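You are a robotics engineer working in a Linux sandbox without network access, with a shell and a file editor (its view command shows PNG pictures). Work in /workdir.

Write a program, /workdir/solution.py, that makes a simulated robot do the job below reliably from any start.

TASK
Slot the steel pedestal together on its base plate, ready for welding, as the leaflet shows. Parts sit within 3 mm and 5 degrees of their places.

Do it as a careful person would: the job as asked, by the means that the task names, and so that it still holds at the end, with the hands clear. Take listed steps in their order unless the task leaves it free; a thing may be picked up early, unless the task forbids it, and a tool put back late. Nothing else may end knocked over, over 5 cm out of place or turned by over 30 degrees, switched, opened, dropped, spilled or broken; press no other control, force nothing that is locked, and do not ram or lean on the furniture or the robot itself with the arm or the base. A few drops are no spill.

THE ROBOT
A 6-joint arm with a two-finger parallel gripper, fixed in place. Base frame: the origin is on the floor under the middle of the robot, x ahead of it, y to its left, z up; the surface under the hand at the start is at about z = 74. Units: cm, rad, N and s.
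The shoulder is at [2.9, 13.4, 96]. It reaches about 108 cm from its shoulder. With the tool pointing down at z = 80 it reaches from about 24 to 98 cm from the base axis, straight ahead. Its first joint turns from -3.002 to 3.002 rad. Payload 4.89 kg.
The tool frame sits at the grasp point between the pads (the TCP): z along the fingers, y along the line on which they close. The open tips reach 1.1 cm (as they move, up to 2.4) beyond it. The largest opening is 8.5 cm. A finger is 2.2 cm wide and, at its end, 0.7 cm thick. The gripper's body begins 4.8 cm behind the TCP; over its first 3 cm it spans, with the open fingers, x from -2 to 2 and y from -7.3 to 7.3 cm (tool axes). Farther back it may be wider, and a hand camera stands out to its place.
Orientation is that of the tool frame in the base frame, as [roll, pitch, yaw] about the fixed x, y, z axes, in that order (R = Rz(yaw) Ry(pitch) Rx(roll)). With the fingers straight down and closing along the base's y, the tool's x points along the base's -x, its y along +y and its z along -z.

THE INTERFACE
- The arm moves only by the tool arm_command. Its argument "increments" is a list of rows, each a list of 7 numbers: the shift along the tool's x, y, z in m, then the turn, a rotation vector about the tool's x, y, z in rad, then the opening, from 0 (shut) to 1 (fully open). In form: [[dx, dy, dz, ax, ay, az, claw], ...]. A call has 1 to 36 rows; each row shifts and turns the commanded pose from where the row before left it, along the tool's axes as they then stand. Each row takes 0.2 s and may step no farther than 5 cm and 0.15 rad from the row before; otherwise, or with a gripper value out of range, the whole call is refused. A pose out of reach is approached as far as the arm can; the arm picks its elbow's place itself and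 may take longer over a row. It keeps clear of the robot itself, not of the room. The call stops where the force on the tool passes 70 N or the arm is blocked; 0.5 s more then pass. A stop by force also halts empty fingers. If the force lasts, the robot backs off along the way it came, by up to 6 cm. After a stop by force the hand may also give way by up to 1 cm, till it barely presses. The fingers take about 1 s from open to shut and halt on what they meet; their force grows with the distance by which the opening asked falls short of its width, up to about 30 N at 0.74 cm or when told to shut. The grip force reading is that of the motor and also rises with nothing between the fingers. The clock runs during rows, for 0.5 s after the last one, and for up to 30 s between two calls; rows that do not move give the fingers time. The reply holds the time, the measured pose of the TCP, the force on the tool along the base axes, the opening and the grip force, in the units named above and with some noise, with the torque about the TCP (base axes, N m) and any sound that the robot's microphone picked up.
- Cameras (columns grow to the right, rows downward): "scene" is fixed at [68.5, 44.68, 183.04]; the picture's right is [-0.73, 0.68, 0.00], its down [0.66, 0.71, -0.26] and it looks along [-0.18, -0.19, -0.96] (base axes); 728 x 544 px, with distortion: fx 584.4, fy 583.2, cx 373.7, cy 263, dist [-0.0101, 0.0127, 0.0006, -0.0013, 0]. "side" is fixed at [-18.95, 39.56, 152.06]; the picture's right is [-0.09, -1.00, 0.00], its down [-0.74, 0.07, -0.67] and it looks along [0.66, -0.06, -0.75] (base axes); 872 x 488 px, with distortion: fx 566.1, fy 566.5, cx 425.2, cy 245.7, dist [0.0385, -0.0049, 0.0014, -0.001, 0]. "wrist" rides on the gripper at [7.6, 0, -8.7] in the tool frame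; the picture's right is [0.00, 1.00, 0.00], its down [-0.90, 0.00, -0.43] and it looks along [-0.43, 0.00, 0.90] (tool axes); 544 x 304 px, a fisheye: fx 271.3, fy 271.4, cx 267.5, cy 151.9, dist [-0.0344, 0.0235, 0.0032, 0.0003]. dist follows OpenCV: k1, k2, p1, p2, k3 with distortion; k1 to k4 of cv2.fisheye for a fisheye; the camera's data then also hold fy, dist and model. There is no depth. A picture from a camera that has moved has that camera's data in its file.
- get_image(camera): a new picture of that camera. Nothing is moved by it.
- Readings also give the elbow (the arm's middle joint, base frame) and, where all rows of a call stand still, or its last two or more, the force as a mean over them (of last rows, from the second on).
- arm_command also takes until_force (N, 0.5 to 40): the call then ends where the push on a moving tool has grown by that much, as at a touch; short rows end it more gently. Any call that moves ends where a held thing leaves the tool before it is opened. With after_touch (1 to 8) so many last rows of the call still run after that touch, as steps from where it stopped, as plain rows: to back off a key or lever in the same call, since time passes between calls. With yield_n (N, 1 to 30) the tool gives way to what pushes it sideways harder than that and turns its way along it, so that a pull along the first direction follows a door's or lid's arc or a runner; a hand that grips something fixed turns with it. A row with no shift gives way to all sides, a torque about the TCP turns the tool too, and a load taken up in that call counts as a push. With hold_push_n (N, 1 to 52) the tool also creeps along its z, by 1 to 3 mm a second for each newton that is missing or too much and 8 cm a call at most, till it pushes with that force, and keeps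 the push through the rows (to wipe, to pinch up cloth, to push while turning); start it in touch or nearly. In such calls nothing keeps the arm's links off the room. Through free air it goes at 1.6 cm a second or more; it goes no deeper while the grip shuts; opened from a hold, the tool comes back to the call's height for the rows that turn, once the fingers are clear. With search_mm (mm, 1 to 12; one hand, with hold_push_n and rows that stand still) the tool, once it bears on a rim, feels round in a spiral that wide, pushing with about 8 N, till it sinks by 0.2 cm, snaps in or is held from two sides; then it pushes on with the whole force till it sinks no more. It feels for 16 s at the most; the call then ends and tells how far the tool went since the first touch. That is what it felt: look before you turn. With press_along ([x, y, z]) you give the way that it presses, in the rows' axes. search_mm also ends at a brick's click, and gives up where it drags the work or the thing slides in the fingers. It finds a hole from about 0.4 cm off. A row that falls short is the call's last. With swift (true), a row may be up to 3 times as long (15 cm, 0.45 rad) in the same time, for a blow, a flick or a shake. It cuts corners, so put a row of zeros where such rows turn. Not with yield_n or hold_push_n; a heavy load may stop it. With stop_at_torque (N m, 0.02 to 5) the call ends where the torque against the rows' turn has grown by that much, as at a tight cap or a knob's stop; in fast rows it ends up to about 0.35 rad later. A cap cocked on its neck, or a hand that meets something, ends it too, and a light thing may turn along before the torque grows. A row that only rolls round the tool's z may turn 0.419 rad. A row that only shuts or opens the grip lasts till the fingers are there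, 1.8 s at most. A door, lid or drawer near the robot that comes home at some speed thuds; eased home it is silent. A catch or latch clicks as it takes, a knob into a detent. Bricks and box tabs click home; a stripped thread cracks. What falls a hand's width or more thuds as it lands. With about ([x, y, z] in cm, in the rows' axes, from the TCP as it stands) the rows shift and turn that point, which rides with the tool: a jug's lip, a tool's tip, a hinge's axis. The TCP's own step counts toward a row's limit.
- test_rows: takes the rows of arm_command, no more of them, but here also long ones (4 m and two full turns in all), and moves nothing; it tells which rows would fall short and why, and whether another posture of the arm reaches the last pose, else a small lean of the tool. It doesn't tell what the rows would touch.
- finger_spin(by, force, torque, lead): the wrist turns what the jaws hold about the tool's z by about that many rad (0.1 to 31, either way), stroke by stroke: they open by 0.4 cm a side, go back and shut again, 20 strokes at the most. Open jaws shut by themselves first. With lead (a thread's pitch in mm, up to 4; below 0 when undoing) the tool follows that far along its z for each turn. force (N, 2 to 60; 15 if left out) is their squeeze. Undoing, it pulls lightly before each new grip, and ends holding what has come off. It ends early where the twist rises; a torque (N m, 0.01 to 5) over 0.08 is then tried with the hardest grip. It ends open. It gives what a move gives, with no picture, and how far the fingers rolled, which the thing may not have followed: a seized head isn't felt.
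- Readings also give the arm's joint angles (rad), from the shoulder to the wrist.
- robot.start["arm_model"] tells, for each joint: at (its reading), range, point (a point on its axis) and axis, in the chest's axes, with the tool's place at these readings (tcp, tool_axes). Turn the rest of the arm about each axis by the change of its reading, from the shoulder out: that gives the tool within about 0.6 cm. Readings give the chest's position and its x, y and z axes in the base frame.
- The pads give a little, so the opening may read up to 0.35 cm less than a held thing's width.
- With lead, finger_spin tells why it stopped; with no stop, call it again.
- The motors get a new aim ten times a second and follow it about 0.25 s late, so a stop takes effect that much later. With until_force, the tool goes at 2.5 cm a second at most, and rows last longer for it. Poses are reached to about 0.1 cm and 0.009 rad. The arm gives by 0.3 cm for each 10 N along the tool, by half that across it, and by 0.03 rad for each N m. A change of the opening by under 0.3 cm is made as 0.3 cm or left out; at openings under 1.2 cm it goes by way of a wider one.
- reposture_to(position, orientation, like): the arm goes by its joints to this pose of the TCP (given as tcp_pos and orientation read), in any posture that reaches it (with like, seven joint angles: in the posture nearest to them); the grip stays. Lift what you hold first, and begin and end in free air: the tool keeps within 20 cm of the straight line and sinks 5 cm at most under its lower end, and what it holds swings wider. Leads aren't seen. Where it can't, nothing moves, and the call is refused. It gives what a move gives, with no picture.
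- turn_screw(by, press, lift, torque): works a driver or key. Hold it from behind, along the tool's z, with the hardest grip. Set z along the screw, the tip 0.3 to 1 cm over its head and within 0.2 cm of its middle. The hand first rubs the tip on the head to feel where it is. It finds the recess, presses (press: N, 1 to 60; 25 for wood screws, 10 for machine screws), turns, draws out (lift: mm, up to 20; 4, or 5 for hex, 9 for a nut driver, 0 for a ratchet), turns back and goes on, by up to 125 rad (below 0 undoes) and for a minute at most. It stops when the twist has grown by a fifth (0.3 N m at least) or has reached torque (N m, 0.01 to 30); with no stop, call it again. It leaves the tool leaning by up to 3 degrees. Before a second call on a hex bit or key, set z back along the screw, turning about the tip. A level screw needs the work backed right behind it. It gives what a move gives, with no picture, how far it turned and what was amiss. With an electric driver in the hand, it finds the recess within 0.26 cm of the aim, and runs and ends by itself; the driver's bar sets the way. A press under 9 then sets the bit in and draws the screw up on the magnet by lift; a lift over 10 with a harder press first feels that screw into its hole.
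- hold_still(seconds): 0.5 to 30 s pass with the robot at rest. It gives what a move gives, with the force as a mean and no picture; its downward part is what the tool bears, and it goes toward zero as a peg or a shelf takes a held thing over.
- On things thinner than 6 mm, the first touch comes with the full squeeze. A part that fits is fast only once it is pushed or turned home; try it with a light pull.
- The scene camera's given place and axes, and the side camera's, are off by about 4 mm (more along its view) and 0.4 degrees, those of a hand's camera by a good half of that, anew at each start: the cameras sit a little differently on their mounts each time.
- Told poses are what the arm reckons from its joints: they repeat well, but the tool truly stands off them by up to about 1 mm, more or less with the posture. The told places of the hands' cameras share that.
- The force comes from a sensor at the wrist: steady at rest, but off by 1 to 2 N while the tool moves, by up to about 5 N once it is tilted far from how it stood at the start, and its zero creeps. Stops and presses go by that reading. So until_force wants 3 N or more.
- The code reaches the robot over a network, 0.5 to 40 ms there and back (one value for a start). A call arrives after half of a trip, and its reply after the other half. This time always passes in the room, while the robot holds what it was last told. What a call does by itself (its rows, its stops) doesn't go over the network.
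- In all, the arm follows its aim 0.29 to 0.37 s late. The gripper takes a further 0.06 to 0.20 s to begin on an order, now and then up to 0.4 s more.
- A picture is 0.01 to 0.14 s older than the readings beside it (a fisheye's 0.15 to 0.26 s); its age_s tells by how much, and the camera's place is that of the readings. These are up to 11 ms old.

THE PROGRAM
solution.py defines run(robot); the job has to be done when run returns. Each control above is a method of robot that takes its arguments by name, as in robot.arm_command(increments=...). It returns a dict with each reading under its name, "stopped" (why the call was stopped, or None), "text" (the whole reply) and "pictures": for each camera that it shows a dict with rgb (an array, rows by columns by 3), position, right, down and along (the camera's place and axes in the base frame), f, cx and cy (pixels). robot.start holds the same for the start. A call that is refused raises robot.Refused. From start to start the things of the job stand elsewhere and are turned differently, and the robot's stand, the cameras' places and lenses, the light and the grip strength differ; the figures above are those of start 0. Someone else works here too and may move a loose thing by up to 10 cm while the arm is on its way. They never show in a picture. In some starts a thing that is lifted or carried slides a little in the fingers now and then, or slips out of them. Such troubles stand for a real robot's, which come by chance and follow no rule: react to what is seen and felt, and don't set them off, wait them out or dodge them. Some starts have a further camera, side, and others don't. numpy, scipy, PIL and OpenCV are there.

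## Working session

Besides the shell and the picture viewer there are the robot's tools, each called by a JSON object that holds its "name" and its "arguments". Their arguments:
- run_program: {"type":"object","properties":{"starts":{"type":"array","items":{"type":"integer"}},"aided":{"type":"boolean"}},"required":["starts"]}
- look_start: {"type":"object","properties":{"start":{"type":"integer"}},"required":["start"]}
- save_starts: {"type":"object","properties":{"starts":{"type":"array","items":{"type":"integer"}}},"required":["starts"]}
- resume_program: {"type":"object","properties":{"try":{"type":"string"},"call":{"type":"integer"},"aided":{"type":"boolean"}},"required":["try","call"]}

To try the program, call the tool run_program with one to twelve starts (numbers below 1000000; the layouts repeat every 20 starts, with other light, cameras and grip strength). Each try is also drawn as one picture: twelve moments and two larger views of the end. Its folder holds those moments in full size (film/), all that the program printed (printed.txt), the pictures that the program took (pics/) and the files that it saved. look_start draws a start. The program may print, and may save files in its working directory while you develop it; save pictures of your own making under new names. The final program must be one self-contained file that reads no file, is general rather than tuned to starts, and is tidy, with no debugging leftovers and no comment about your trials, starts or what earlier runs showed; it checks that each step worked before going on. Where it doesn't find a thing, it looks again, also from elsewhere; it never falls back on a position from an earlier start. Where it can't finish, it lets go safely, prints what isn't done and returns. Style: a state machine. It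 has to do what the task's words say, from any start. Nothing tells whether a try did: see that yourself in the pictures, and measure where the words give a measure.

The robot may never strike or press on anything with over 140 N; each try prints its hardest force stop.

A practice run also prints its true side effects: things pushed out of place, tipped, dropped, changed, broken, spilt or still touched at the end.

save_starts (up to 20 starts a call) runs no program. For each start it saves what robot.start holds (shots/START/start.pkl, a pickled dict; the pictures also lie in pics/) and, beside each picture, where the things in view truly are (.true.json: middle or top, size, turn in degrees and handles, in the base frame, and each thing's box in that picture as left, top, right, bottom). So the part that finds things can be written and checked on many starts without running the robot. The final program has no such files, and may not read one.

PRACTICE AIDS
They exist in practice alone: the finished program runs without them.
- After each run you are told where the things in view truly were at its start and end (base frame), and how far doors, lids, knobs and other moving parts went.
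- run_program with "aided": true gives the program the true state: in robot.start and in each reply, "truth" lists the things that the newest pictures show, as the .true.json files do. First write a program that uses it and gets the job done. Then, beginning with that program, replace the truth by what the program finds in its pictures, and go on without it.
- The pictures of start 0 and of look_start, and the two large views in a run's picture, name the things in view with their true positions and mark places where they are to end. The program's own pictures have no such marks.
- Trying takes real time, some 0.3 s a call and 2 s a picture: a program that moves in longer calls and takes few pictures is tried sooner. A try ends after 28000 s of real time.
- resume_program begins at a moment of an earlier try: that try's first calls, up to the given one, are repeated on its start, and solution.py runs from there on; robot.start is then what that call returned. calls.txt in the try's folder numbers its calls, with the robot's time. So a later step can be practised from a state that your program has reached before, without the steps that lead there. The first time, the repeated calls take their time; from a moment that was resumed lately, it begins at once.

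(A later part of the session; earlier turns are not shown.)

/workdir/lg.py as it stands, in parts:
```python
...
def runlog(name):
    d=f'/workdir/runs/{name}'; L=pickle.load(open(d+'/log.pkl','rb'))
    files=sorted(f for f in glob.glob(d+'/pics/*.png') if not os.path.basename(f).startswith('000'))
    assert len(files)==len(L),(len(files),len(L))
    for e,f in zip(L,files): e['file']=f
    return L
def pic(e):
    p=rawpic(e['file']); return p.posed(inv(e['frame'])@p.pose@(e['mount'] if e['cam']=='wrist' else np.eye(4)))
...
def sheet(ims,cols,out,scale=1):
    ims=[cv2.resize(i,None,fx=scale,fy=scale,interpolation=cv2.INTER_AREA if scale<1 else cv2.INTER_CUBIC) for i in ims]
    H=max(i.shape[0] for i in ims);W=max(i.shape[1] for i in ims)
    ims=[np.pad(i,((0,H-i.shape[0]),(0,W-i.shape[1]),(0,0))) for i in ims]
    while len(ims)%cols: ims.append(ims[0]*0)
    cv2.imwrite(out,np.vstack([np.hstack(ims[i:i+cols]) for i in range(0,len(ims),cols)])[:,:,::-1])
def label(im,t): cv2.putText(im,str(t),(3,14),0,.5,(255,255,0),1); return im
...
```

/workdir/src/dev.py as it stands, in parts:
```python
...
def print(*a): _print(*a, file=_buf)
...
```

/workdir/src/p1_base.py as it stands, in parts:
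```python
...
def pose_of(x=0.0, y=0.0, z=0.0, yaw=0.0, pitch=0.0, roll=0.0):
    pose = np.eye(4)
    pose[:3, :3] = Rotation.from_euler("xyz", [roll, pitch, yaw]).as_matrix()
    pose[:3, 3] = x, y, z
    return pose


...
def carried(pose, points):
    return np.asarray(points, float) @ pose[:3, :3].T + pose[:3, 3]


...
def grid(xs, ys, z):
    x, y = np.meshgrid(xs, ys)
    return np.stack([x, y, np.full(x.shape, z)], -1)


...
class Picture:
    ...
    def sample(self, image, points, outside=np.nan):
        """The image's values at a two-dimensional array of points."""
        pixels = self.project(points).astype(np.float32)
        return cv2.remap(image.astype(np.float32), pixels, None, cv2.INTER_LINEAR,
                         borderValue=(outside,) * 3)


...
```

{"name": "run_program", "arguments": {"starts": [100,101,102,103,104,105,106,107,108,109,110,111], "aided": true}}

```text
start 100: the program ran to its end; ended at 329 s after 203 calls; force stops 0; side effects: ped bush on the floor; picture: runs/011_start100/film.png
truly, at the start (base frame, cm): long web middle [31.1, 60.8, 77.7], turned -45.0 degrees; long web middle [27.6, 57.3, 77.7], turned -45.0 degrees; cross rib middle [68.2, 23.7, 76.9], turned -45.0 degrees; cross rib middle [64.7, 20.2, 76.9], turned -45.0 degrees; cross rib middle [61.2, 16.6, 76.9], turned -45.0 degrees; end plate middle [19.1, 55.9, 77.4], turned -45.0 degrees; end plate middle [26.2, 48.8, 77.4], turned -45.0 degrees; slotted top plate middle [59.0, 7.4, 76.6], turned -45.0 degrees; wide bush middle [40.1, 27.2, 75.2], turned -39.0 degrees; wide bush middle [86.4, 7.1, 75.2], turned -88.0 degrees; lifting lug middle [15.2, 50.6, 76.8], turned -45.0 degrees; lifting lug middle [20.9, 44.9, 76.8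], turned -45.0 degrees; corner boss middle [71.1, 5.9, 75.7], turned 56.0 degrees; corner boss middle [80.8, 6.1, 75.2], turned -143.0 degrees; corner boss middle [85.6, 30.2, 75.2], turned 44.0 degrees; corner boss middle [50.5, 5.0, 75.2], turned -39.0 degrees
truly, at the end (base frame, cm): long web middle [44.5, 34.7, 77.3], turned -45.0 degrees; long web middle [47.5, 37.6, 77.3], turned -45.0 degrees; cross rib middle [58.7, 26.9, 75.5], turned 31.0 degrees; cross rib middle [64.6, 20.2, 76.9], turned -45.0 degrees; cross rib middle [43.8, 27.3, 75.1], turned 40.0 degrees; end plate middle [18.2, 53.0, 75.6], turned -42.0 degrees; end plate middle [36.3, 29.9, 74.2], turned 18.0 degrees; slotted top plate middle [48.6, 31.6, 80.4], turned -57.0 degrees; wide bush middle [23.8, 52.4, 1.3], turned 84.0 degrees; wide bush middle [86.4, 7.1, 75.2], turned -88.0 degrees; lifting lug middle [15.2, 50.6, 76.8], turned -45.0 degrees; lifting lug middle [20.9, 44.9, 76.8], turned -45.0 degrees; corner boss middle [71.1, 5.9, 75.7], turned 56.0 degrees; corner boss middle [80.8, 6.1, 75.2], turned -143.0 degrees; corner boss middle [85.6, 30.2, 75.2], turned 44.0 degrees; corner boss middle [50.5, 5.0, 75.2], turned -39.0 degrees
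NOTE mode ['cross rib', 'end plate', 'top plate']
NOTE cross rib [4.7, -7.6, 1.1] 40.0 89 stop [-0.0, -0.0, 13.0]
NOTE cross rib [24.4, 2.0, 2.9] -45.0 0 stop [17.0, 1.0, 13.0]
NOTE cross rib [15.5, 2.6, 1.5] 31.0 86 stop [5.0, -0.0, 13.0]
NOTE end plate [-2.5, -11.1, 0.2] 18.0 90 stop [8.0, -13.0, 10.0]
NOTE end plate [-31.6, -7.5, 1.6] -42.0 90 stop [-21.0, -3.0, 10.0]
NOTE top plate [5.0, -1.2, 6.4] -57.0 14 stop [2.0, -0.0, 11.0]
END real 267 s; calls 203 left []

start 101: the program ran to its end; ended at 325 s after 208 calls; force stops 0; side effects: none; picture: runs/011_start101/film.png
truly, at the start (base frame, cm): long web middle [31.1, 67.9, 77.7], turned -45.0 degrees; long web middle [27.6, 64.3, 77.7], turned -45.0 degrees; cross rib middle [68.2, 30.8, 76.9], turned -45.0 degrees; cross rib middle [64.7, 27.2, 76.9], turned -45.0 degrees; cross rib middle [61.2, 23.7, 76.9], turned -45.0 degrees; end plate middle [19.1, 62.9, 77.4], turned -45.0 degrees; end plate middle [26.2, 55.9, 77.4], turned -45.0 degrees; slotted top plate middle [59.0, 14.5, 76.6], turned -45.0 degrees; wide bush middle [86.4, 31.6, 75.2], turned -49.0 degrees; wide bush middle [84.5, 24.7, 75.2], turned 63.0 degrees; lifting lug middle [15.2, 57.6, 76.8], turned -45.0 degrees; lifting lug middle [20.9, 52.0, 76.8], turned -45.0 degrees; corner boss middle [62.8, 37.1, 75.2], turned -129.0 degrees; corner boss middle [56.0, 6.9, 75.2], turned 64.0 degrees; corner boss middle [70.1, 46.6, 75.2], turned -121.0 degrees; corner boss middle [76.3, 5.5, 75.2], turned 17.0 degrees
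truly, at the end (base frame, cm): long web middle [44.6, 41.7, 77.3], turned -45.0 degrees; long web middle [47.4, 44.6, 77.3], turned -45.0 degrees; cross rib middle [55.0, 37.4, 75.2], turned 43.0 degrees; cross rib middle [64.7, 27.1, 76.9], turned -45.0 degrees; cross rib middle [61.2, 23.6, 76.9], turned -45.0 degrees; end plate middle [20.9, 64.5, 75.6], turned -47.0 degrees; end plate middle [41.7, 29.5, 74.2], turned 28.0 degrees; slotted top plate middle [59.0, 14.5, 76.6], turned -45.0 degrees; wide bush middle [86.4, 31.6, 75.2], turned -49.0 degrees; wide bush middle [84.5, 24.7, 75.2], turned 63.0 degrees; lifting lug middle [15.2, 57.6, 76.8], turned -45.0 degrees; lifting lug middle [20.9, 52.0, 76.8], turned -45.0 degrees; corner boss middle [61.9, 38.7, 75.0], turned -125.0 degrees; corner boss middle [56.0, 6.9, 75.2], turned 64.0 degrees; corner boss middle [70.1, 46.6, 75.2], turned -121.0 degrees; corner boss middle [76.3, 5.5, 75.2], turned 17.0 degrees
NOTE mode ['cross rib', 'end plate', 'top plate']
NOTE cross rib [24.5, -3.1, 2.9] -45.0 0 stop [19.0, -2.0, 11.0]
NOTE cross rib [24.5, 1.9, 2.9] -45.0 0 stop [15.0, 1.0, 13.0]
NOTE cross rib [10.4, 2.3, 1.2] 43.0 90 stop [6.0, -0.0, 13.0]
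NOTE end plate [6.6, -12.7, 0.2] 28.0 90 stop [8.0, -10.0, 14.0]
NOTE end plate [-32.9, -2.6, 1.6] -47.0 90 stop [-23.0, -3.0, 10.0]
NOTE top plate [29.4, -11.0, 2.6] -45.0 0 stop [20.0, -7.0, 9.0]
END real 244 s; calls 208 left []

start 102: the program ran to its end; ended at 456 s after 309 calls; force stops 0; side effects: none; picture: runs/011_start102/film.png
truly, at the start (base frame, cm): long web middle [31.1, 60.8, 77.7], turned -45.0 degrees; long web middle [27.6, 57.3, 77.7], turned -45.0 degrees; cross rib middle [68.2, 23.7, 76.9], turned -45.0 degrees; cross rib middle [64.7, 20.2, 76.9], turned -45.0 degrees; cross rib middle [61.2, 16.6, 76.9], turned -45.0 degrees; end plate middle [19.1, 55.9, 77.4], turned -45.0 degrees; end plate middle [26.2, 48.8, 77.4], turned -45.0 degrees; slotted top plate middle [59.0, 7.4, 76.6], turned -45.0 degrees; wide bush middle [52.0, 49.1, 75.2], turned 174.0 degrees; wide bush middle [82.2, 30.6, 75.2], turned -117.0 degrees; lifting lug middle [15.2, 50.6, 76.8], turned -45.0 degrees; lifting lug middle [20.9, 44.9, 76.8], turned -45.0 degrees; corner boss middle [39.4, 25.8, 75.2], turned -24.0 degrees; corner boss middle [84.3, 11.5, 75.2], turned 65.0 degrees; corner boss middle [53.7, 2.0, 75.2], turned -159.0 degrees; corner boss middle [69.5, 31.7, 75.2], turned -105.0 degrees
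truly, at the end (base frame, cm): long web middle [44.5, 34.7, 77.3], turned -45.0 degrees; long web middle [47.3, 37.5, 77.3], turned -45.0 degrees; cross rib middle [49.9, 32.2, 77.5], turned 45.0 degrees; cross rib middle [42.0, 40.0, 77.5], turned 45.0 degrees; cross rib middle [45.9, 36.1, 77.5], turned 45.0 degrees; end plate middle [40.4, 41.6, 77.0], turned 46.0 degrees; end plate middle [51.4, 30.6, 77.0], turned 45.0 degrees; slotted top plate middle [45.9, 36.1, 80.2], turned -45.0 degrees; wide bush middle [46.0, 41.7, 76.2], turned 100.0 degrees; wide bush middle [82.2, 30.6, 75.2], turned -117.0 degrees; lifting lug middle [15.2, 50.6, 76.8], turned -45.0 degrees; lifting lug middle [20.9, 44.9, 76.8], turned -45.0 degrees; corner boss middle [39.4, 25.8, 75.2], turned -24.0 degrees; corner boss middle [84.3, 11.5, 75.2], turned 65.0 degrees; corner boss middle [53.7, 2.0, 75.2], turned -159.0 degrees; corner boss middle [69.5, 31.7, 75.2], turned -105.0 degrees
NOTE mode ['wide bush', 'lifting lug', 'corner boss']
NOTE wide bush [-3.9, 4.1, 2.2] 100.0 180 stop [-3.0, 0.0, 13.0]
not done: wide bush
not done: lifting lug
not done: lifting lug
not done: corner boss
not done: corner boss
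not done: corner boss
not done: corner boss
END real 396 s; calls 309 left ['wide bush', 'lifting lug', 'lifting lug', 'corner boss', 'corner boss', 'corner boss', 'corner boss']

start 103: the program ran to its end; ended at 341 s after 209 calls; force stops 0; side effects: none; picture: runs/011_start103/film.png
truly, at the start (base frame, cm): long web middle [31.1, 67.9, 77.7], turned -45.0 degrees; long web middle [27.6, 64.3, 77.7], turned -45.0 degrees; cross rib middle [68.2, 30.8, 76.9], turned -45.0 degrees; cross rib middle [64.7, 27.2, 76.9], turned -45.0 degrees; cross rib middle [61.2, 23.7, 76.9], turned -45.0 degrees; end plate middle [19.1, 62.9, 77.4], turned -45.0 degrees; end plate middle [26.2, 55.9, 77.4], turned -45.0 degrees; slotted top plate middle [59.0, 14.5, 76.6], turned -45.0 degrees; wide bush middle [46.4, 26.5, 75.2], turned 55.0 degrees; wide bush middle [91.8, 19.3, 75.2], turned 125.0 degrees; lifting lug middle [15.2, 57.6, 76.8], turned -45.0 degrees; lifting lug middle [20.9, 52.0, 76.8], turned -45.0 degrees; corner boss middle [83.8, 30.1, 75.2], turned 40.0 degrees; corner boss middle [87.3, 27.5, 75.2], turned 75.0 degrees; corner boss middle [78.2, 42.6, 75.2], turned 54.0 degrees; corner boss middle [69.3, 3.0, 75.2], turned 110.0 degrees
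truly, at the end (base frame, cm): long web middle [44.3, 41.7, 77.3], turned -45.0 degrees; long web middle [47.3, 44.6, 77.3], turned -45.0 degrees; cross rib middle [52.0, 37.8, 77.5], turned 36.0 degrees; cross rib middle [46.9, 41.6, 80.7], turned 37.0 degrees; cross rib middle [54.3, 31.4, 74.7], turned 46.0 degrees; end plate middle [27.0, 53.9, 75.6], turned -5.0 degrees; end plate middle [42.5, 29.9, 74.2], turned 72.0 degrees; slotted top plate middle [53.0, 27.4, 76.0], turned -44.0 degrees; wide bush middle [46.4, 26.0, 75.2], turned 62.0 degrees; wide bush middle [91.8, 19.3, 75.2], turned 125.0 degrees; lifting lug middle [15.2, 57.6, 76.8], turned -45.0 degrees; lifting lug middle [20.9, 52.0, 76.8], turned -45.0 degrees; corner boss middle [83.8, 30.1, 75.2], turned 40.0 degrees; corner boss middle [87.3, 27.5, 75.2], turned 75.0 degrees; corner boss middle [78.2, 42.6, 75.2], turned 54.0 degrees; corner boss middle [69.3, 3.0, 75.2], turned 110.0 degrees
NOTE mode ['cross rib', 'end plate', 'top plate']
NOTE cross rib [9.4, -1.1, 3.5] 14.0 0 stop [-0.0, 0.0, 13.0]
NOTE cross rib [1.9, -0.3, 6.7] 35.0 98 stop [-6.0, 0.0, 14.0]
NOTE cross rib [8.0, 0.5, 3.5] 36.0 0 stop [6.0, -0.0, 13.0]
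NOTE end plate [8.7, -10.6, 1.6] 89.0 77 stop [8.0, -8.0, 13.0]
NOTE end plate [-21.0, -5.8, 1.6] -5.0 90 stop [-16.0, -2.0, 14.0]
NOTE top plate [16.1, -6.1, 2.0] -44.0 5 stop [9.0, -3.0, 11.0]
END real 267 s; calls 209 left []

start 104: the program ran to its end; ended at 851 s after 607 calls; force stops 0; side effects: ped boss on the floor; picture: runs/011_start104/film.png
truly, at the start (base frame, cm): long web middle [31.1, 75.0, 77.7], turned -45.0 degrees; long web middle [27.6, 71.4, 77.7], turned -45.0 degrees; cross rib middle [68.2, 37.8, 76.9], turned -45.0 degrees; cross rib middle [64.7, 34.3, 76.9], turned -45.0 degrees; cross rib middle [61.2, 30.8, 76.9], turned -45.0 degrees; end plate middle [19.1, 70.0, 77.4], turned -45.0 degrees; end plate middle [26.2, 62.9, 77.4], turned -45.0 degrees; slotted top plate middle [59.0, 21.6, 76.6], turned -45.0 degrees; wide bush middle [56.1, 11.5, 75.2], turned 18.0 degrees; wide bush middle [41.8, 30.4, 75.2], turned -35.0 degrees; lifting lug middle [15.2, 64.7, 76.8], turned -45.0 degrees; lifting lug middle [20.9, 59.0, 76.8], turned -45.0 degrees; corner boss middle [70.2, 6.8, 75.2], turned 51.0 degrees; corner boss middle [88.1, 39.3, 75.2], turned -145.0 degrees; corner boss middle [45.9, 26.5, 75.2], turned -1.0 degrees; corner boss middle [43.7, 37.4, 75.2], turned 92.0 degrees
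truly, at the end (base frame, cm): long web middle [44.4, 48.6, 77.3], turned -43.0 degrees; long web middle [47.2, 51.5, 77.3], turned -43.0 degrees; cross rib middle [49.8, 46.2, 77.5], turned 46.0 degrees; cross rib middle [41.8, 53.8, 77.5], turned 46.0 degrees; cross rib middle [45.8, 50.0, 77.5], turned 46.0 degrees; end plate middle [40.2, 55.3, 77.0], turned 47.0 degrees; end plate middle [51.4, 44.7, 77.0], turned 45.0 degrees; slotted top plate middle [45.8, 50.0, 80.2], turned -43.0 degrees; wide bush middle [53.9, 21.3, 76.6], turned 18.0 degrees; wide bush middle [43.6, 36.8, 75.2], turned -66.0 degrees; lifting lug middle [24.7, 52.6, 75.9], turned 32.0 degrees; lifting lug middle [20.9, 59.0, 76.8], turned -45.0 degrees; corner boss middle [66.6, 16.4, 76.4], turned 11.0 degrees; corner boss middle [43.9, 52.1, 81.3], turned 28.0 degrees; corner boss middle [50.2, 31.1, 75.0], turned -44.0 degrees
NOTE mode ['wide bush', 'lifting lug', 'corner boss']
NOTE wide bush unseen [2.0, -6.0, 13.0]
NOTE wide bush [26.0, -14.8, 2.5] 18.0 0 stop [14.0, -7.0, 8.0]
NOTE lifting lug [-24.0, -11.5, 2.7] -45.0 0 stop [-14.0, -12.0, 8.0]
NOTE lifting lug [-16.8, -13.4, 1.8] 32.0 0 stop [-7.0, -0.0, 13.0]
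NOTE corner boss [-2.9, -0.1, 7.2] 28.0 67 stop [-10.0, 5.0, 10.0]
NOTE corner boss [16.4, -10.5, 0.9] -44.0 90 stop [23.0, -1.0, 8.0]
NOTE corner boss [38.4, -9.3, 2.3] 11.0 90 stop [-10.0, -13.0, 8.0]
not done: corner boss
END real 787 s; calls 607 left ['corner boss']

start 105: the program ran to its end; ended at 623 s after 410 calls; force stops 0; side effects: none; picture: runs/011_start105/film.png
truly, at the start (base frame, cm): long web middle [38.2, 60.8, 77.7], turned -45.0 degrees; long web middle [34.6, 57.3, 77.7], turned -45.0 degrees; cross rib middle [75.3, 23.7, 76.9], turned -45.0 degrees; cross rib middle [71.8, 20.2, 76.9], turned -45.0 degrees; cross rib middle [68.2, 16.6, 76.9], turned -45.0 degrees; end plate middle [26.2, 55.9, 77.4], turned -45.0 degrees; end plate middle [33.2, 48.8, 77.4], turned -45.0 degrees; slotted top plate middle [66.1, 7.4, 76.6], turned -45.0 degrees; wide bush middle [80.5, 27.2, 75.2], turned -40.0 degrees; wide bush middle [54.1, 8.4, 75.2], turned -90.0 degrees; lifting lug middle [22.3, 50.6, 76.8], turned -45.0 degrees; lifting lug middle [27.9, 44.9, 76.8], turned -45.0 degrees; corner boss middle [92.9, 15.3, 75.2], turned -144.0 degrees; corner boss middle [62.8, 1.9, 75.2], turned 26.0 degrees; corner boss middle [88.7, 20.9, 75.2], turned -19.0 degrees; corner boss middle [78.9, -0.8, 75.2], turned -141.0 degrees
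truly, at the end (base frame, cm): long web middle [51.6, 34.7, 77.3], turned -45.0 degrees; long web middle [54.4, 37.5, 77.3], turned -45.0 degrees; cross rib middle [56.9, 32.2, 77.5], turned 45.0 degrees; cross rib middle [49.2, 40.0, 77.5], turned 45.0 degrees; cross rib middle [53.0, 36.1, 77.5], turned 45.0 degrees; end plate middle [47.5, 41.6, 77.0], turned 45.0 degrees; end plate middle [58.5, 30.6, 77.0], turned 45.0 degrees; slotted top plate middle [53.0, 36.1, 80.2], turned -45.0 degrees; wide bush middle [64.1, 31.8, 76.2], turned -67.0 degrees; wide bush middle [42.1, 27.8, 75.2], turned 161.0 degrees; lifting lug middle [29.2, 48.0, 77.3], turned -21.0 degrees; lifting lug middle [51.6, 25.0, 75.9], turned 45.0 degrees; corner boss middle [74.8, 20.0, 76.4], turned -110.0 degrees; corner boss middle [69.2, 36.6, 75.0], turned 43.0 degrees; corner boss middle [74.9, -7.1, 75.2], turned 31.0 degrees; corner boss middle [76.1, 5.7, 76.6], turned -135.0 degrees
NOTE mode ['wide bush', 'lifting lug', 'corner boss']
NOTE wide bush [-1.8, -13.5, 1.2] 161.0 180 stop [-3.0, -11.0, 13.0]
NOTE wide bush [11.0, 4.8, 2.2] -67.0 0 stop [3.0, 0.0, 13.0]
NOTE lifting lug [6.9, -8.8, 1.9] 45.0 0 stop [7.0, -0.0, 13.0]
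NOTE lifting lug [-25.2, -8.3, 3.3] -21.0 0 stop [-17.0, -5.0, 10.0]
NOTE corner boss [11.2, 11.8, 1.0] 43.0 90 stop [-7.0, 12.0, 8.0]
NOTE corner boss [37.9, -5.2, 2.6] -135.0 0 stop [26.0, -1.0, 8.0]
NOTE corner boss [46.1, -15.1, 1.2] 31.0 180 stop [22.0, -13.0, 8.0]
NOTE corner boss [26.9, 4.0, 2.4] -110.0 90 stop [15.0, -3.0, 8.0]
END real 491 s; calls 410 left []

start 106: the program ran to its end; ended at 618 s after 399 calls; force stops 0; side effects: none; picture: runs/011_start106/film.png
truly, at the start (base frame, cm): long web middle [31.1, 60.8, 77.7], turned -45.0 degrees; long web middle [27.6, 57.3, 77.7], turned -45.0 degrees; cross rib middle [68.2, 23.7, 76.9], turned -45.0 degrees; cross rib middle [64.7, 20.2, 76.9], turned -45.0 degrees; cross rib middle [61.2, 16.6, 76.9], turned -45.0 degrees; end plate middle [19.1, 55.9, 77.4], turned -45.0 degrees; end plate middle [26.2, 48.8, 77.4], turned -45.0 degrees; slotted top plate middle [59.0, 7.4, 76.6], turned -45.0 degrees; wide bush middle [80.5, 2.2, 75.2], turned 57.0 degrees; wide bush middle [70.5, 30.3, 75.2], turned -144.0 degrees; lifting lug middle [15.2, 50.6, 76.8], turned -45.0 degrees; lifting lug middle [20.9, 44.9, 76.8], turned -45.0 degrees; corner boss middle [77.3, 30.3, 75.2], turned -113.0 degrees; corner boss middle [81.6, 20.4, 75.2], turned 40.0 degrees; corner boss middle [55.4, 25.0, 75.2], turned -33.0 degrees; corner boss middle [82.0, -3.2, 75.2], turned 33.0 degrees
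truly, at the end (base frame, cm): long web middle [44.6, 34.6, 77.3], turned -45.0 degrees; long web middle [47.4, 37.5, 77.3], turned -45.0 degrees; cross rib middle [49.9, 32.2, 77.5], turned 45.0 degrees; cross rib middle [42.1, 39.9, 77.5], turned 45.0 degrees; cross rib middle [46.0, 36.1, 77.5], turned 45.0 degrees; end plate middle [51.5, 30.6, 77.0], turned 45.0 degrees; slotted top plate middle [46.0, 36.1, 80.2], turned -45.0 degrees; wide bush middle [43.6, 53.7, 75.2], turned -104.0 degrees; wide bush middle [59.2, 26.5, 75.2], turned -83.0 degrees; lifting lug middle [35.2, 35.2, 74.7], turned -130.0 degrees; lifting lug middle [33.5, 32.0, 74.2], turned -151.0 degrees; corner boss middle [76.5, 27.5, 75.0], turned -132.0 degrees; corner boss middle [76.5, 5.8, 75.0], turned -116.0 degrees; corner boss middle [51.1, 48.6, 75.2], turned 72.0 degrees; corner boss middle [68.2, 16.2, 76.6], turned 24.0 degrees; slotted base plate middle [46.0, 36.1, 74.5], turned -45.0 degrees
NOTE mode ['wide bush', 'lifting lug', 'corner boss']
NOTE wide bush [-14.1, 10.9, 1.2] -104.0 180 stop [-3.0, 6.0, 13.0]
NOTE wide bush [16.2, 2.6, 1.2] -83.0 90 stop [7.0, 3.0, 13.0]
NOTE lifting lug [-5.9, -11.6, 0.2] -151.0 90 stop [4.0, -13.0, 8.0]
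NOTE lifting lug [-7.0, -8.1, 0.7] -130.0 92 stop [-7.0, -0.0, 13.0]
NOTE corner boss [-5.2, 12.6, 1.2] 72.0 180 stop [-10.0, 5.0, 8.0]
NOTE corner boss [29.8, 1.7, 2.6] 24.0 0 stop [18.0, 4.0, 8.0]
NOTE corner boss [43.0, 0.2, 1.0] -116.0 90 stop [25.0, -13.0, 8.0]
NOTE corner boss [27.7, 15.6, 1.0] -132.0 90 stop [17.0, 4.0, 8.0]
END real 473 s; calls 399 left []

start 107: the program ran to its end; ended at 120 s after 71 calls; force stops 0; side effects: none; picture: runs/011_start107/film.png
truly, at the start (base frame, cm): long web middle [34.6, 57.3, 77.7], turned -45.0 degrees; long web middle [31.1, 53.7, 77.7], turned -45.0 degrees; cross rib middle [71.8, 20.2, 76.9], turned -45.0 degrees; cross rib middle [68.2, 16.6, 76.9], turned -45.0 degrees; cross rib middle [64.7, 13.1, 76.9], turned -45.0 degrees; end plate middle [22.6, 52.3, 77.4], turned -45.0 degrees; end plate middle [29.7, 45.3, 77.4], turned -45.0 degrees; slotted top plate middle [62.6, 3.9, 76.6], turned -45.0 degrees; wide bush middle [84.6, 5.2, 75.2], turned 136.0 degrees; wide bush middle [37.3, 24.4, 75.2], turned -55.0 degrees; lifting lug middle [18.7, 47.0, 76.8], turned -45.0 degrees; lifting lug middle [24.4, 41.4, 76.8], turned -45.0 degrees; corner boss middle [84.7, 22.1, 75.2], turned -147.0 degrees; corner boss middle [88.7, 0.0, 75.2], turned 146.0 degrees; corner boss middle [46.4, 11.8, 75.2], turned -7.0 degrees; corner boss middle [46.0, 20.3, 75.2], turned -55.0 degrees
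truly, at the end (base frame, cm): long web middle [40.0, 39.7, 75.6], turned -48.0 degrees; long web middle [30.0, 50.3, 75.6], turned -40.0 degrees; cross rib middle [71.8, 20.2, 76.9], turned -45.0 degrees; cross rib middle [68.2, 16.6, 76.9], turned -45.0 degrees; cross rib middle [64.7, 13.1, 76.9], turned -45.0 degrees; end plate middle [22.6, 52.3, 77.4], turned -45.0 degrees; end plate middle [29.7, 45.3, 77.4], turned -45.0 degrees; slotted top plate middle [62.6, 3.9, 76.6], turned -45.0 degrees; wide bush middle [84.6, 5.2, 75.2], turned 136.0 degrees; wide bush middle [37.3, 24.4, 75.2], turned -55.0 degrees; lifting lug middle [18.7, 47.0, 76.8], turned -45.0 degrees; lifting lug middle [24.4, 41.4, 76.8], turned -45.0 degrees; corner boss middle [84.7, 22.1, 75.2], turned -147.0 degrees; corner boss middle [88.7, 0.0, 75.2], turned 146.0 degrees; corner boss middle [46.4, 11.8, 75.2], turned -7.0 degrees; corner boss middle [46.0, 20.3, 75.2], turned -55.0 degrees
NOTE mode ['long web']
NOTE long web [-26.4, -1.2, 1.6] -40.0 90 stop [-14.0, 2.0, 10.0]
NOTE long web [-11.8, -1.7, 1.6] -48.0 90 stop [0.0, -2.0, 10.0]
END real 108 s; calls 71 left []

start 108: the program ran to its end; ended at 607 s after 411 calls; force stops 0; side effects: none; picture: runs/011_start108/film.png
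truly, at the start (base frame, cm): long web middle [27.6, 71.4, 77.7], turned -45.0 degrees; long web middle [24.0, 67.9, 77.7], turned -45.0 degrees; cross rib middle [64.7, 34.3, 76.9], turned -45.0 degrees; cross rib middle [61.2, 30.8, 76.9], turned -45.0 degrees; cross rib middle [57.6, 27.2, 76.9], turned -45.0 degrees; end plate middle [15.6, 66.5, 77.4], turned -45.0 degrees; end plate middle [22.6, 59.4, 77.4], turned -45.0 degrees; slotted top plate middle [55.5, 18.0, 76.6], turned -45.0 degrees; wide bush middle [84.9, 16.8, 75.2], turned 91.0 degrees; wide bush middle [68.7, 37.0, 75.2], turned -24.0 degrees; lifting lug middle [11.7, 61.2, 76.8], turned -45.0 degrees; lifting lug middle [17.3, 55.5, 76.8], turned -45.0 degrees; corner boss middle [63.6, 47.0, 75.2], turned 98.0 degrees; corner boss middle [42.6, 21.9, 75.2], turned 92.0 degrees; corner boss middle [67.0, 8.2, 75.2], turned -118.0 degrees; corner boss middle [77.8, 31.0, 75.2], turned -131.0 degrees
truly, at the end (base frame, cm): long web middle [41.0, 45.3, 77.3], turned -45.0 degrees; long web middle [43.8, 48.1, 77.3], turned -45.0 degrees; cross rib middle [46.3, 42.8, 77.5], turned 45.0 degrees; cross rib middle [61.1, 30.8, 76.9], turned -45.0 degrees; cross rib middle [42.4, 46.7, 77.5], turned 45.0 degrees; end plate middle [36.8, 52.1, 77.0], turned 44.0 degrees; end plate middle [47.9, 41.2, 77.0], turned 45.0 degrees; slotted top plate middle [42.4, 46.7, 80.2], turned -45.0 degrees; wide bush middle [67.1, 29.1, 76.6], turned 87.0 degrees; wide bush middle [68.8, 37.4, 75.2], turned -18.0 degrees; lifting lug middle [23.0, 53.1, 75.6], turned 21.0 degrees; lifting lug middle [15.8, 49.3, 74.9], turned -29.0 degrees; corner boss middle [69.2, 46.2, 75.2], turned 107.0 degrees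; corner boss middle [48.8, 34.4, 75.0], turned -63.0 degrees; corner boss middle [55.7, 36.7, 75.0], turned 153.0 degrees; corner boss middle [48.0, 26.4, 76.4], turned -39.0 degrees
NOTE mode ['wide bush', 'lifting lug', 'corner boss']
trouble: stopped in row 5: the held thing left the tool; the commanded pose is now the measured one
NOTE wide bush [25.2, 12.0, 1.2] -18.0 0 stop [14.0, 12.0, 8.0]
NOTE wide bush [29.8, 4.9, 2.6] 87.0 0 stop [16.0, 3.0, 8.0]
NOTE lifting lug [-20.7, -17.0, 0.9] -29.0 113 stop [-8.0, -12.0, 8.0]
NOTE lifting lug [-18.3, -9.2, 1.6] 21.0 90 stop [-14.0, -3.0, 13.0]
NOTE corner boss [19.2, 18.5, 1.2] 98.0 0 stop [18.0, 12.0, 8.0]
NOTE corner boss [16.4, 2.3, 1.0] 153.0 90 stop [10.0, 5.0, 8.0]
NOTE corner boss [13.1, -4.2, 1.0] -63.0 90 stop [4.0, -13.0, 8.0]
NOTE corner boss [18.2, -10.5, 2.4] -39.0 90 stop [15.0, 8.0, 8.0]
END real 484 s; calls 411 left []

start 109: the program ran to its end; ended at 631 s after 410 calls; force stops 0; side effects: none; picture: runs/011_start109/film.png
truly, at the start (base frame, cm): long web middle [41.7, 71.4, 77.7], turned -45.0 degrees; long web middle [38.2, 67.9, 77.7], turned -45.0 degrees; cross rib middle [78.8, 34.3, 76.9], turned -45.0 degrees; cross rib middle [75.3, 30.8, 76.9], turned -45.0 degrees; cross rib middle [71.8, 27.2, 76.9], turned -45.0 degrees; end plate middle [29.7, 66.5, 77.4], turned -45.0 degrees; end plate middle [36.8, 59.4, 77.4], turned -45.0 degrees; slotted top plate middle [69.6, 18.0, 76.6], turned -45.0 degrees; wide bush middle [80.8, 41.4, 75.2], turned -162.0 degrees; wide bush middle [91.3, 43.9, 75.2], turned -61.0 degrees; lifting lug middle [25.8, 61.2, 76.8], turned -45.0 degrees; lifting lug middle [31.5, 55.5, 76.8], turned -45.0 degrees;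 corner boss middle [87.9, 11.6, 75.2], turned -46.0 degrees; corner boss middle [65.4, 34.9, 75.2], turned 75.0 degrees; corner boss middle [46.0, 40.8, 75.2], turned -162.0 degrees; corner boss middle [65.6, 11.3, 75.2], turned -23.0 degrees
truly, at the end (base frame, cm): long web middle [55.1, 45.3, 77.3], turned -45.0 degrees; long web middle [58.0, 48.1, 77.3], turned -45.0 degrees; cross rib middle [60.4, 42.8, 77.5], turned 45.0 degrees; cross rib middle [52.7, 50.6, 77.5], turned 45.0 degrees; cross rib middle [56.6, 46.7, 77.5], turned 45.0 degrees; end plate middle [51.1, 52.2, 77.0], turned 45.0 degrees; end plate middle [62.1, 41.2, 77.0], turned 45.0 degrees; slotted top plate middle [56.6, 46.7, 80.2], turned -45.0 degrees; wide bush middle [74.6, 43.7, 75.2], turned -159.0 degrees; wide bush middle [81.8, 38.5, 75.3], turned -108.0 degrees; lifting lug middle [27.7, 63.6, 75.6], turned -46.0 degrees; lifting lug middle [43.5, 38.1, 74.2], turned -109.0 degrees; corner boss middle [90.6, 15.6, 75.0], turned 179.0 degrees; corner boss middle [69.5, 36.4, 75.2], turned 141.0 degrees; corner boss middle [45.8, 46.1, 75.2], turned -179.0 degrees; corner boss middle [62.2, 26.0, 76.4], turned 63.0 degrees
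NOTE mode ['wide bush', 'lifting lug', 'corner boss']
NOTE wide bush [14.8, 10.7, 1.2] -159.0 0 stop [9.0, 7.0, 12.0]
NOTE wide bush [23.6, 12.1, 1.3] -108.0 90 stop [21.0, 9.0, 13.0]
NOTE lifting lug [-3.2, -15.3, 0.2] -109.0 90 stop [7.0, -13.0, 8.0]
NOTE lifting lug [-32.4, -8.4, 1.6] -46.0 90 stop [-21.0, -7.0, 8.0]
NOTE corner boss [16.3, 1.9, 1.2] 141.0 180 stop [9.0, -1.0, 12.0]
NOTE corner boss [18.5, -10.6, 2.4] 63.0 91 stop [16.0, -1.0, 8.0]
NOTE corner boss [-7.3, -8.0, 1.2] -179.0 0 stop [-10.0, -5.0, 8.0]
NOTE corner boss [46.0, 2.1, 1.0] 179.0 90 stop [30.0, -4.0, 8.0]
END real 494 s; calls 410 left []

start 110: the program ran to its end; ended at 745 s after 469 calls; force stops 0; side effects: none; picture: runs/011_start110/film.png
truly, at the start (base frame, cm): long web middle [20.5, 71.4, 77.7], turned -45.0 degrees; long web middle [17.0, 67.9, 77.7], turned -45.0 degrees; cross rib middle [57.6, 34.3, 76.9], turned -45.0 degrees; cross rib middle [54.1, 30.8, 76.9], turned -45.0 degrees; cross rib middle [50.6, 27.2, 76.9], turned -45.0 degrees; end plate middle [8.5, 66.5, 77.4], turned -45.0 degrees; end plate middle [15.6, 59.4, 77.4], turned -45.0 degrees; slotted top plate middle [48.4, 18.0, 76.6], turned -45.0 degrees; wide bush middle [57.4, 39.8, 75.2], turned 112.0 degrees; wide bush middle [63.4, 34.3, 75.2], turned -30.0 degrees; lifting lug middle [4.6, 61.2, 76.8], turned -45.0 degrees; lifting lug middle [10.3, 55.5, 76.8], turned -45.0 degrees; corner boss middle [73.8, 42.0, 75.2], turned 26.0 degrees; corner boss middle [70.4, 28.8, 75.2], turned 170.0 degrees; corner boss middle [60.4, 7.9, 75.2], turned -5.0 degrees; corner boss middle [45.1, 11.4, 75.2], turned 92.0 degrees
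truly, at the end (base frame, cm): long web middle [33.9, 45.3, 77.3], turned -45.0 degrees; long web middle [36.8, 48.1, 77.3], turned -45.0 degrees; cross rib middle [39.3, 42.8, 77.5], turned 45.0 degrees; cross rib middle [31.4, 50.6, 77.5], turned 45.0 degrees; cross rib middle [35.3, 46.7, 77.5], turned 45.0 degrees; end plate middle [29.8, 52.2, 77.0], turned 45.0 degrees; end plate middle [40.8, 41.2, 77.0], turned 45.0 degrees; slotted top plate middle [35.3, 46.7, 80.2], turned -45.0 degrees; wide bush middle [43.1, 53.9, 75.3], turned 17.0 degrees; wide bush middle [66.5, 33.4, 75.3], turned -106.0 degrees; lifting lug middle [26.8, 52.4, 75.2], turned -49.0 degrees; lifting lug middle [23.2, 42.4, 74.2], turned -171.0 degrees; corner boss middle [14.3, 41.2, 75.2], turned -84.0 degrees; corner boss middle [58.8, 31.2, 76.6], turned -175.0 degrees; corner boss middle [62.1, 7.9, 75.0], turned 46.0 degrees; corner boss middle [48.4, 22.0, 76.4], turned 33.0 degrees
NOTE mode ['wide bush', 'lifting lug', 'corner boss']
NOTE wide bush [0.4, 10.7, 1.3] 17.0 90 stop [-3.0, 3.0, 13.0]
NOTE wide bush [31.5, 12.7, 1.3] -106.0 90 stop [18.0, 7.0, 8.0]
NOTE lifting lug [-5.5, -11.5, 0.2] -171.0 90 stop [4.0, -13.0, 8.0]
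NOTE lifting lug [-10.1, -1.9, 1.2] -49.0 90 stop [-15.0, -4.0, 13.0]
NOTE corner boss [26.7, -8.1, 2.4] 33.0 90 stop [32.0, -2.0, 8.0]
NOTE corner boss [46.4, -8.4, 1.0] 46.0 90 stop [29.0, -3.0, 8.0]
NOTE corner boss [-11.0, -18.6, 1.2] -84.0 180 stop [-10.0, -5.0, 8.0]
NOTE corner boss [27.6, 5.7, 2.6] -175.0 0 stop [15.0, -2.0, 8.0]
END real 625 s; calls 469 left []

start 111: the program ran to its end; ended at 414 s after 288 calls; force stops 0; side effects: none; picture: runs/011_start111/film.png
truly, at the start (base frame, cm): long web middle [34.6, 64.4, 77.7], turned -45.0 degrees; long web middle [31.1, 60.8, 77.7], turned -45.0 degrees; cross rib middle [71.8, 27.2, 76.9], turned -45.0 degrees; cross rib middle [68.2, 23.7, 76.9], turned -45.0 degrees; cross rib middle [64.7, 20.2, 76.9], turned -45.0 degrees; end plate middle [22.6, 59.4, 77.4], turned -45.0 degrees; end plate middle [29.7, 52.3, 77.4], turned -45.0 degrees; slotted top plate middle [62.6, 11.0, 76.6], turned -45.0 degrees; wide bush middle [51.1, 22.2, 75.2], turned -156.0 degrees; wide bush middle [58.9, 3.3, 75.2], turned -115.0 degrees; lifting lug middle [18.7, 54.1, 76.8], turned -45.0 degrees; lifting lug middle [24.4, 48.4, 76.8], turned -45.0 degrees; corner boss middle [83.9, 8.0, 75.2], turned -53.0 degrees; corner boss middle [91.3, 16.5, 75.2], turned 132.0 degrees; corner boss middle [44.5, 28.6, 75.2], turned -124.0 degrees; corner boss middle [63.7, 31.6, 75.2], turned 110.0 degrees
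truly, at the end (base frame, cm): 
NOTE mode ['wide bush', 'lifting lug', 'corner boss']
NOTE wide bush [14.0, -5.3, 1.2] 62.0 180 stop [6.0, -6.0, 13.0]
NOTE wide bush [4.3, -51.4, -68.2] -156.0 180 stop [3.0, 0.0, 13.0]
trouble the arm fell short of its aim
trouble the arm fell short of its aim
trouble the arm fell short of its aim
trouble: the arm fell short of its aim
trouble: the arm fell short of its aim
trouble: the arm fell short of its aim
trouble: the arm fell short of its aim
trouble: the arm fell short of its aim
trouble: the arm fell short of its aim
trouble: the arm fell short of its aim
trouble: the arm fell short of its aim
not done: lifting lug
not done: lifting lug
not done: corner boss
not done: corner boss
not done: corner boss
not done: corner boss
END real 353 s; calls 288 left ['lifting lug', 'lifting lug', 'corner boss', 'corner boss', 'corner boss', 'corner boss']
```

```bash
cd /workdir && cat > q2.py <<'EOF'
exec(open('lg.py').read())
import itertools
def cases():
    out=[]
    for s in range(100,112):
        L=runlog(f'011_start{s}')
        for i,e in enumerate(L):
            if e['state']=='wide' and e['cam']=='scene':
                close=list(itertools.takewhile(lambda x:x['state']=='close',L[i+1:]))
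                if close and 'target' in close[0]: out.append(dict(s=s,kind=e['kind'],wide=L[i-2:i],scene=e,close=close,c=close[0]['target'][0],t=close[0]['target'][1]))
    return out
if __name__=='__main__':
    C=cases(); print(len(C))
    for name,sel in (('a',lambda c:'bush' not in c['kind'] and 'boss' not in c['kind']),('b',lambda c:'bush' in c['kind'] or 'boss' in c['kind'])):
        ims=[]
        for i,c in enumerate(C):
            if not sel(c): continue
            p=pic(c['close'][0]); im=(255*(p.rgb/255)**.8).astype('u1')
            im=im[62:242,158:378] if name=='a' else cv2.resize(im[112:192,218:318],None,fx=2,fy=2,interpolation=cv2.INTER_CUBIC)
            ims.append(label(im.copy(),f"{i} {c['kind'].split()[-1]} t{c['t']['tilt']}"))
        sheet(ims,7 if name=='a' else 8,f'v/{name}.png',1)
EOF
python3 q2.py
```

```text
68
```

View /workdir/v/a.png

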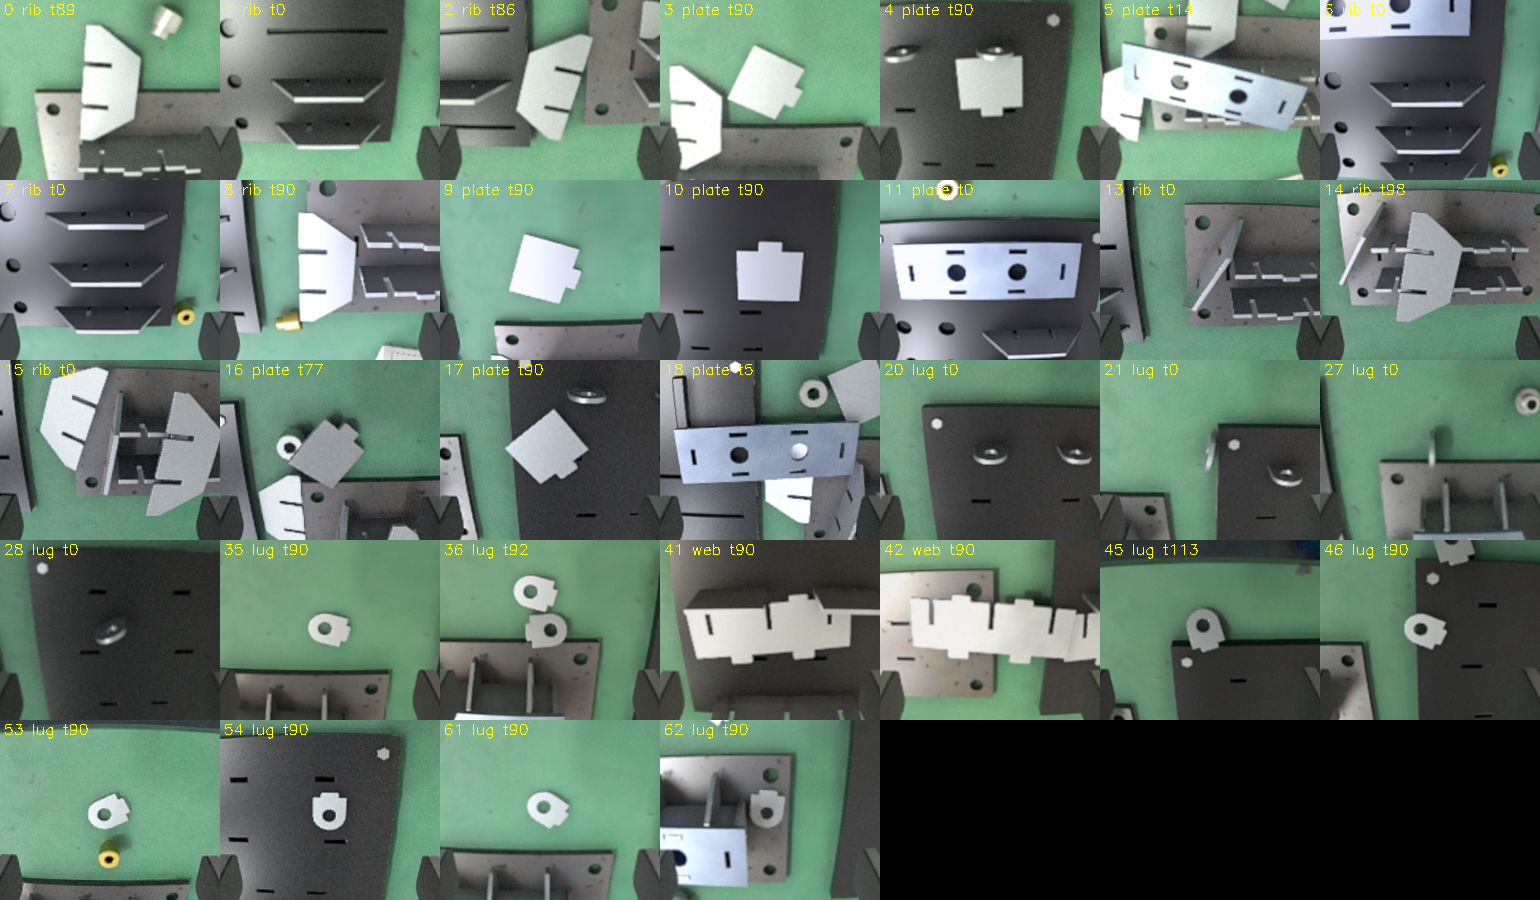

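View /workdir/v/b.png

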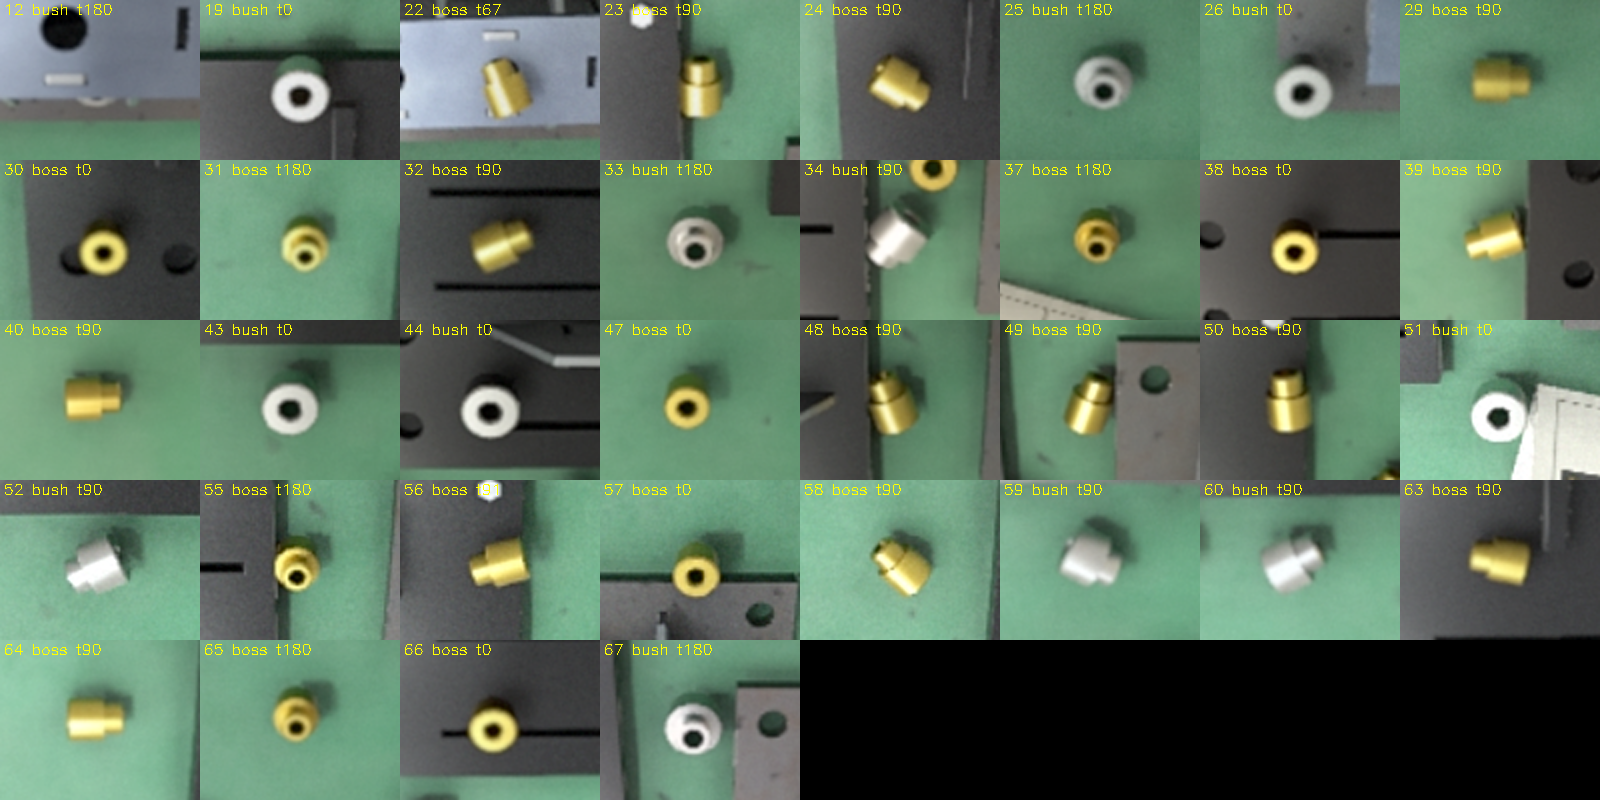

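```bash
cd /workdir && grep -h -A1 "NOTE mode" runs/011_start107/full.txt | cut -c1-900; cat > q3.py <<'EOF'
exec(open('q2.py').read().split("if __name__")[0])
C=cases(); ims=[]
for i,half,s in ((42,(8.2,4),48),(8,(6.2,4),48),(10,(4,4),48),(54,(2.4,2.4),80),(61,(2.4,2.4),80),(40,(1.9,1.9),100),(59,(1.9,1.9),100),(33,(1.9,1.9),100),(65,(1.9,1.9),100)):
    c=C[i]; yaw=np.radians(c['t']['yaw']+45); z=c['c'][2]+(0.2 if c['t']['size'][0]!=c['t']['size'][1] and i not in(40,59) else 1.25 if i in(33,65) else 0)
    P=pose_of(c['c'][0],c['c'][1],z,yaw)
    G=carried(P,grid(np.arange(-half[0],half[0],1/s),np.arange(-half[1],half[1],1/s),0))
    im=np.nanmean([pic(e).sample(pic(e).rgb,G) for e in c['close']],0); im=np.ascontiguousarray(np.nan_to_num(im).astype('u1'))
    for k in range(-8,9):
        x=int((k+half[0])*s); y=int((k+half[1])*s)
        im[:,x:x+1][::3]=(255,0,0) if k else (0,0,255); im[y:y+1][:,::3]=(255,0,0) if k else (0,0,255)
    ims.append(label(im,i))
H=385
row=lambda l:np.hstack([np.pad(i,((0,H-i.shape[0]),(0,4),(0,0))) for i in l])
rows=[row(ims[:2]),row(ims[2:5]),row(ims[5:])]; W=max(r.shape[1] for r in rows)
cv2.imwrite('v/a.png',np.vstack([np.pad(r,((0,4),(0,W-r.shape[1]),(0,0))) for r in rows])[:,:,::-1])
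EOF
python3 q3.py 2>&1 | tail -3
```

```text
NOTE mode ['long web']
{'stopped': None, 'text': 'would fall short: row 2 (row 2: joint 3 at its end (1 is at the shoulder); short by 38.0 cm and 0.0 rad; no clear posture reaches the last pose from here)', 'would fall short': 'row 2 (row 2: joint 3 at its end (1 is at the shoulder); short by 38.0 cm and 0.0 rad; no clear posture reaches the last pose from here)', 'truth': [{'name': 'long web', 'centre': [34.6, 57.3, 77.7], 'size': [15.0, 0.4, 6.4], 'yaw': -45.0, 'tilt': 0, 'foot_top_z': [74.5, 80.9]}, {'name': 'long web', 'centre': [31.2, 53.8, 79.8], 'size': [15.0, 0.4, 6.4], 'yaw': -45.0, 'tilt': 1, 'foot_top_z': [76.5, 83.0]}, {'name': 'cross rib', 'centre': [71.8, 20.2, 76.9], 'size': [11.0, 0.4, 5.0], 'yaw': -45.0, 'tilt': 0, 'foot_top_z': [74.4, 79.4]}, {'name': 'cross rib', 'centre': [68.2, 16.6, 76.9], 'size': [11.0, 0.4, 5.0], 'yaw': -45.0, 'tilt': 0, 'foot_top_z': [74.4, 79.4]}, {'name': 'cross rib'
```

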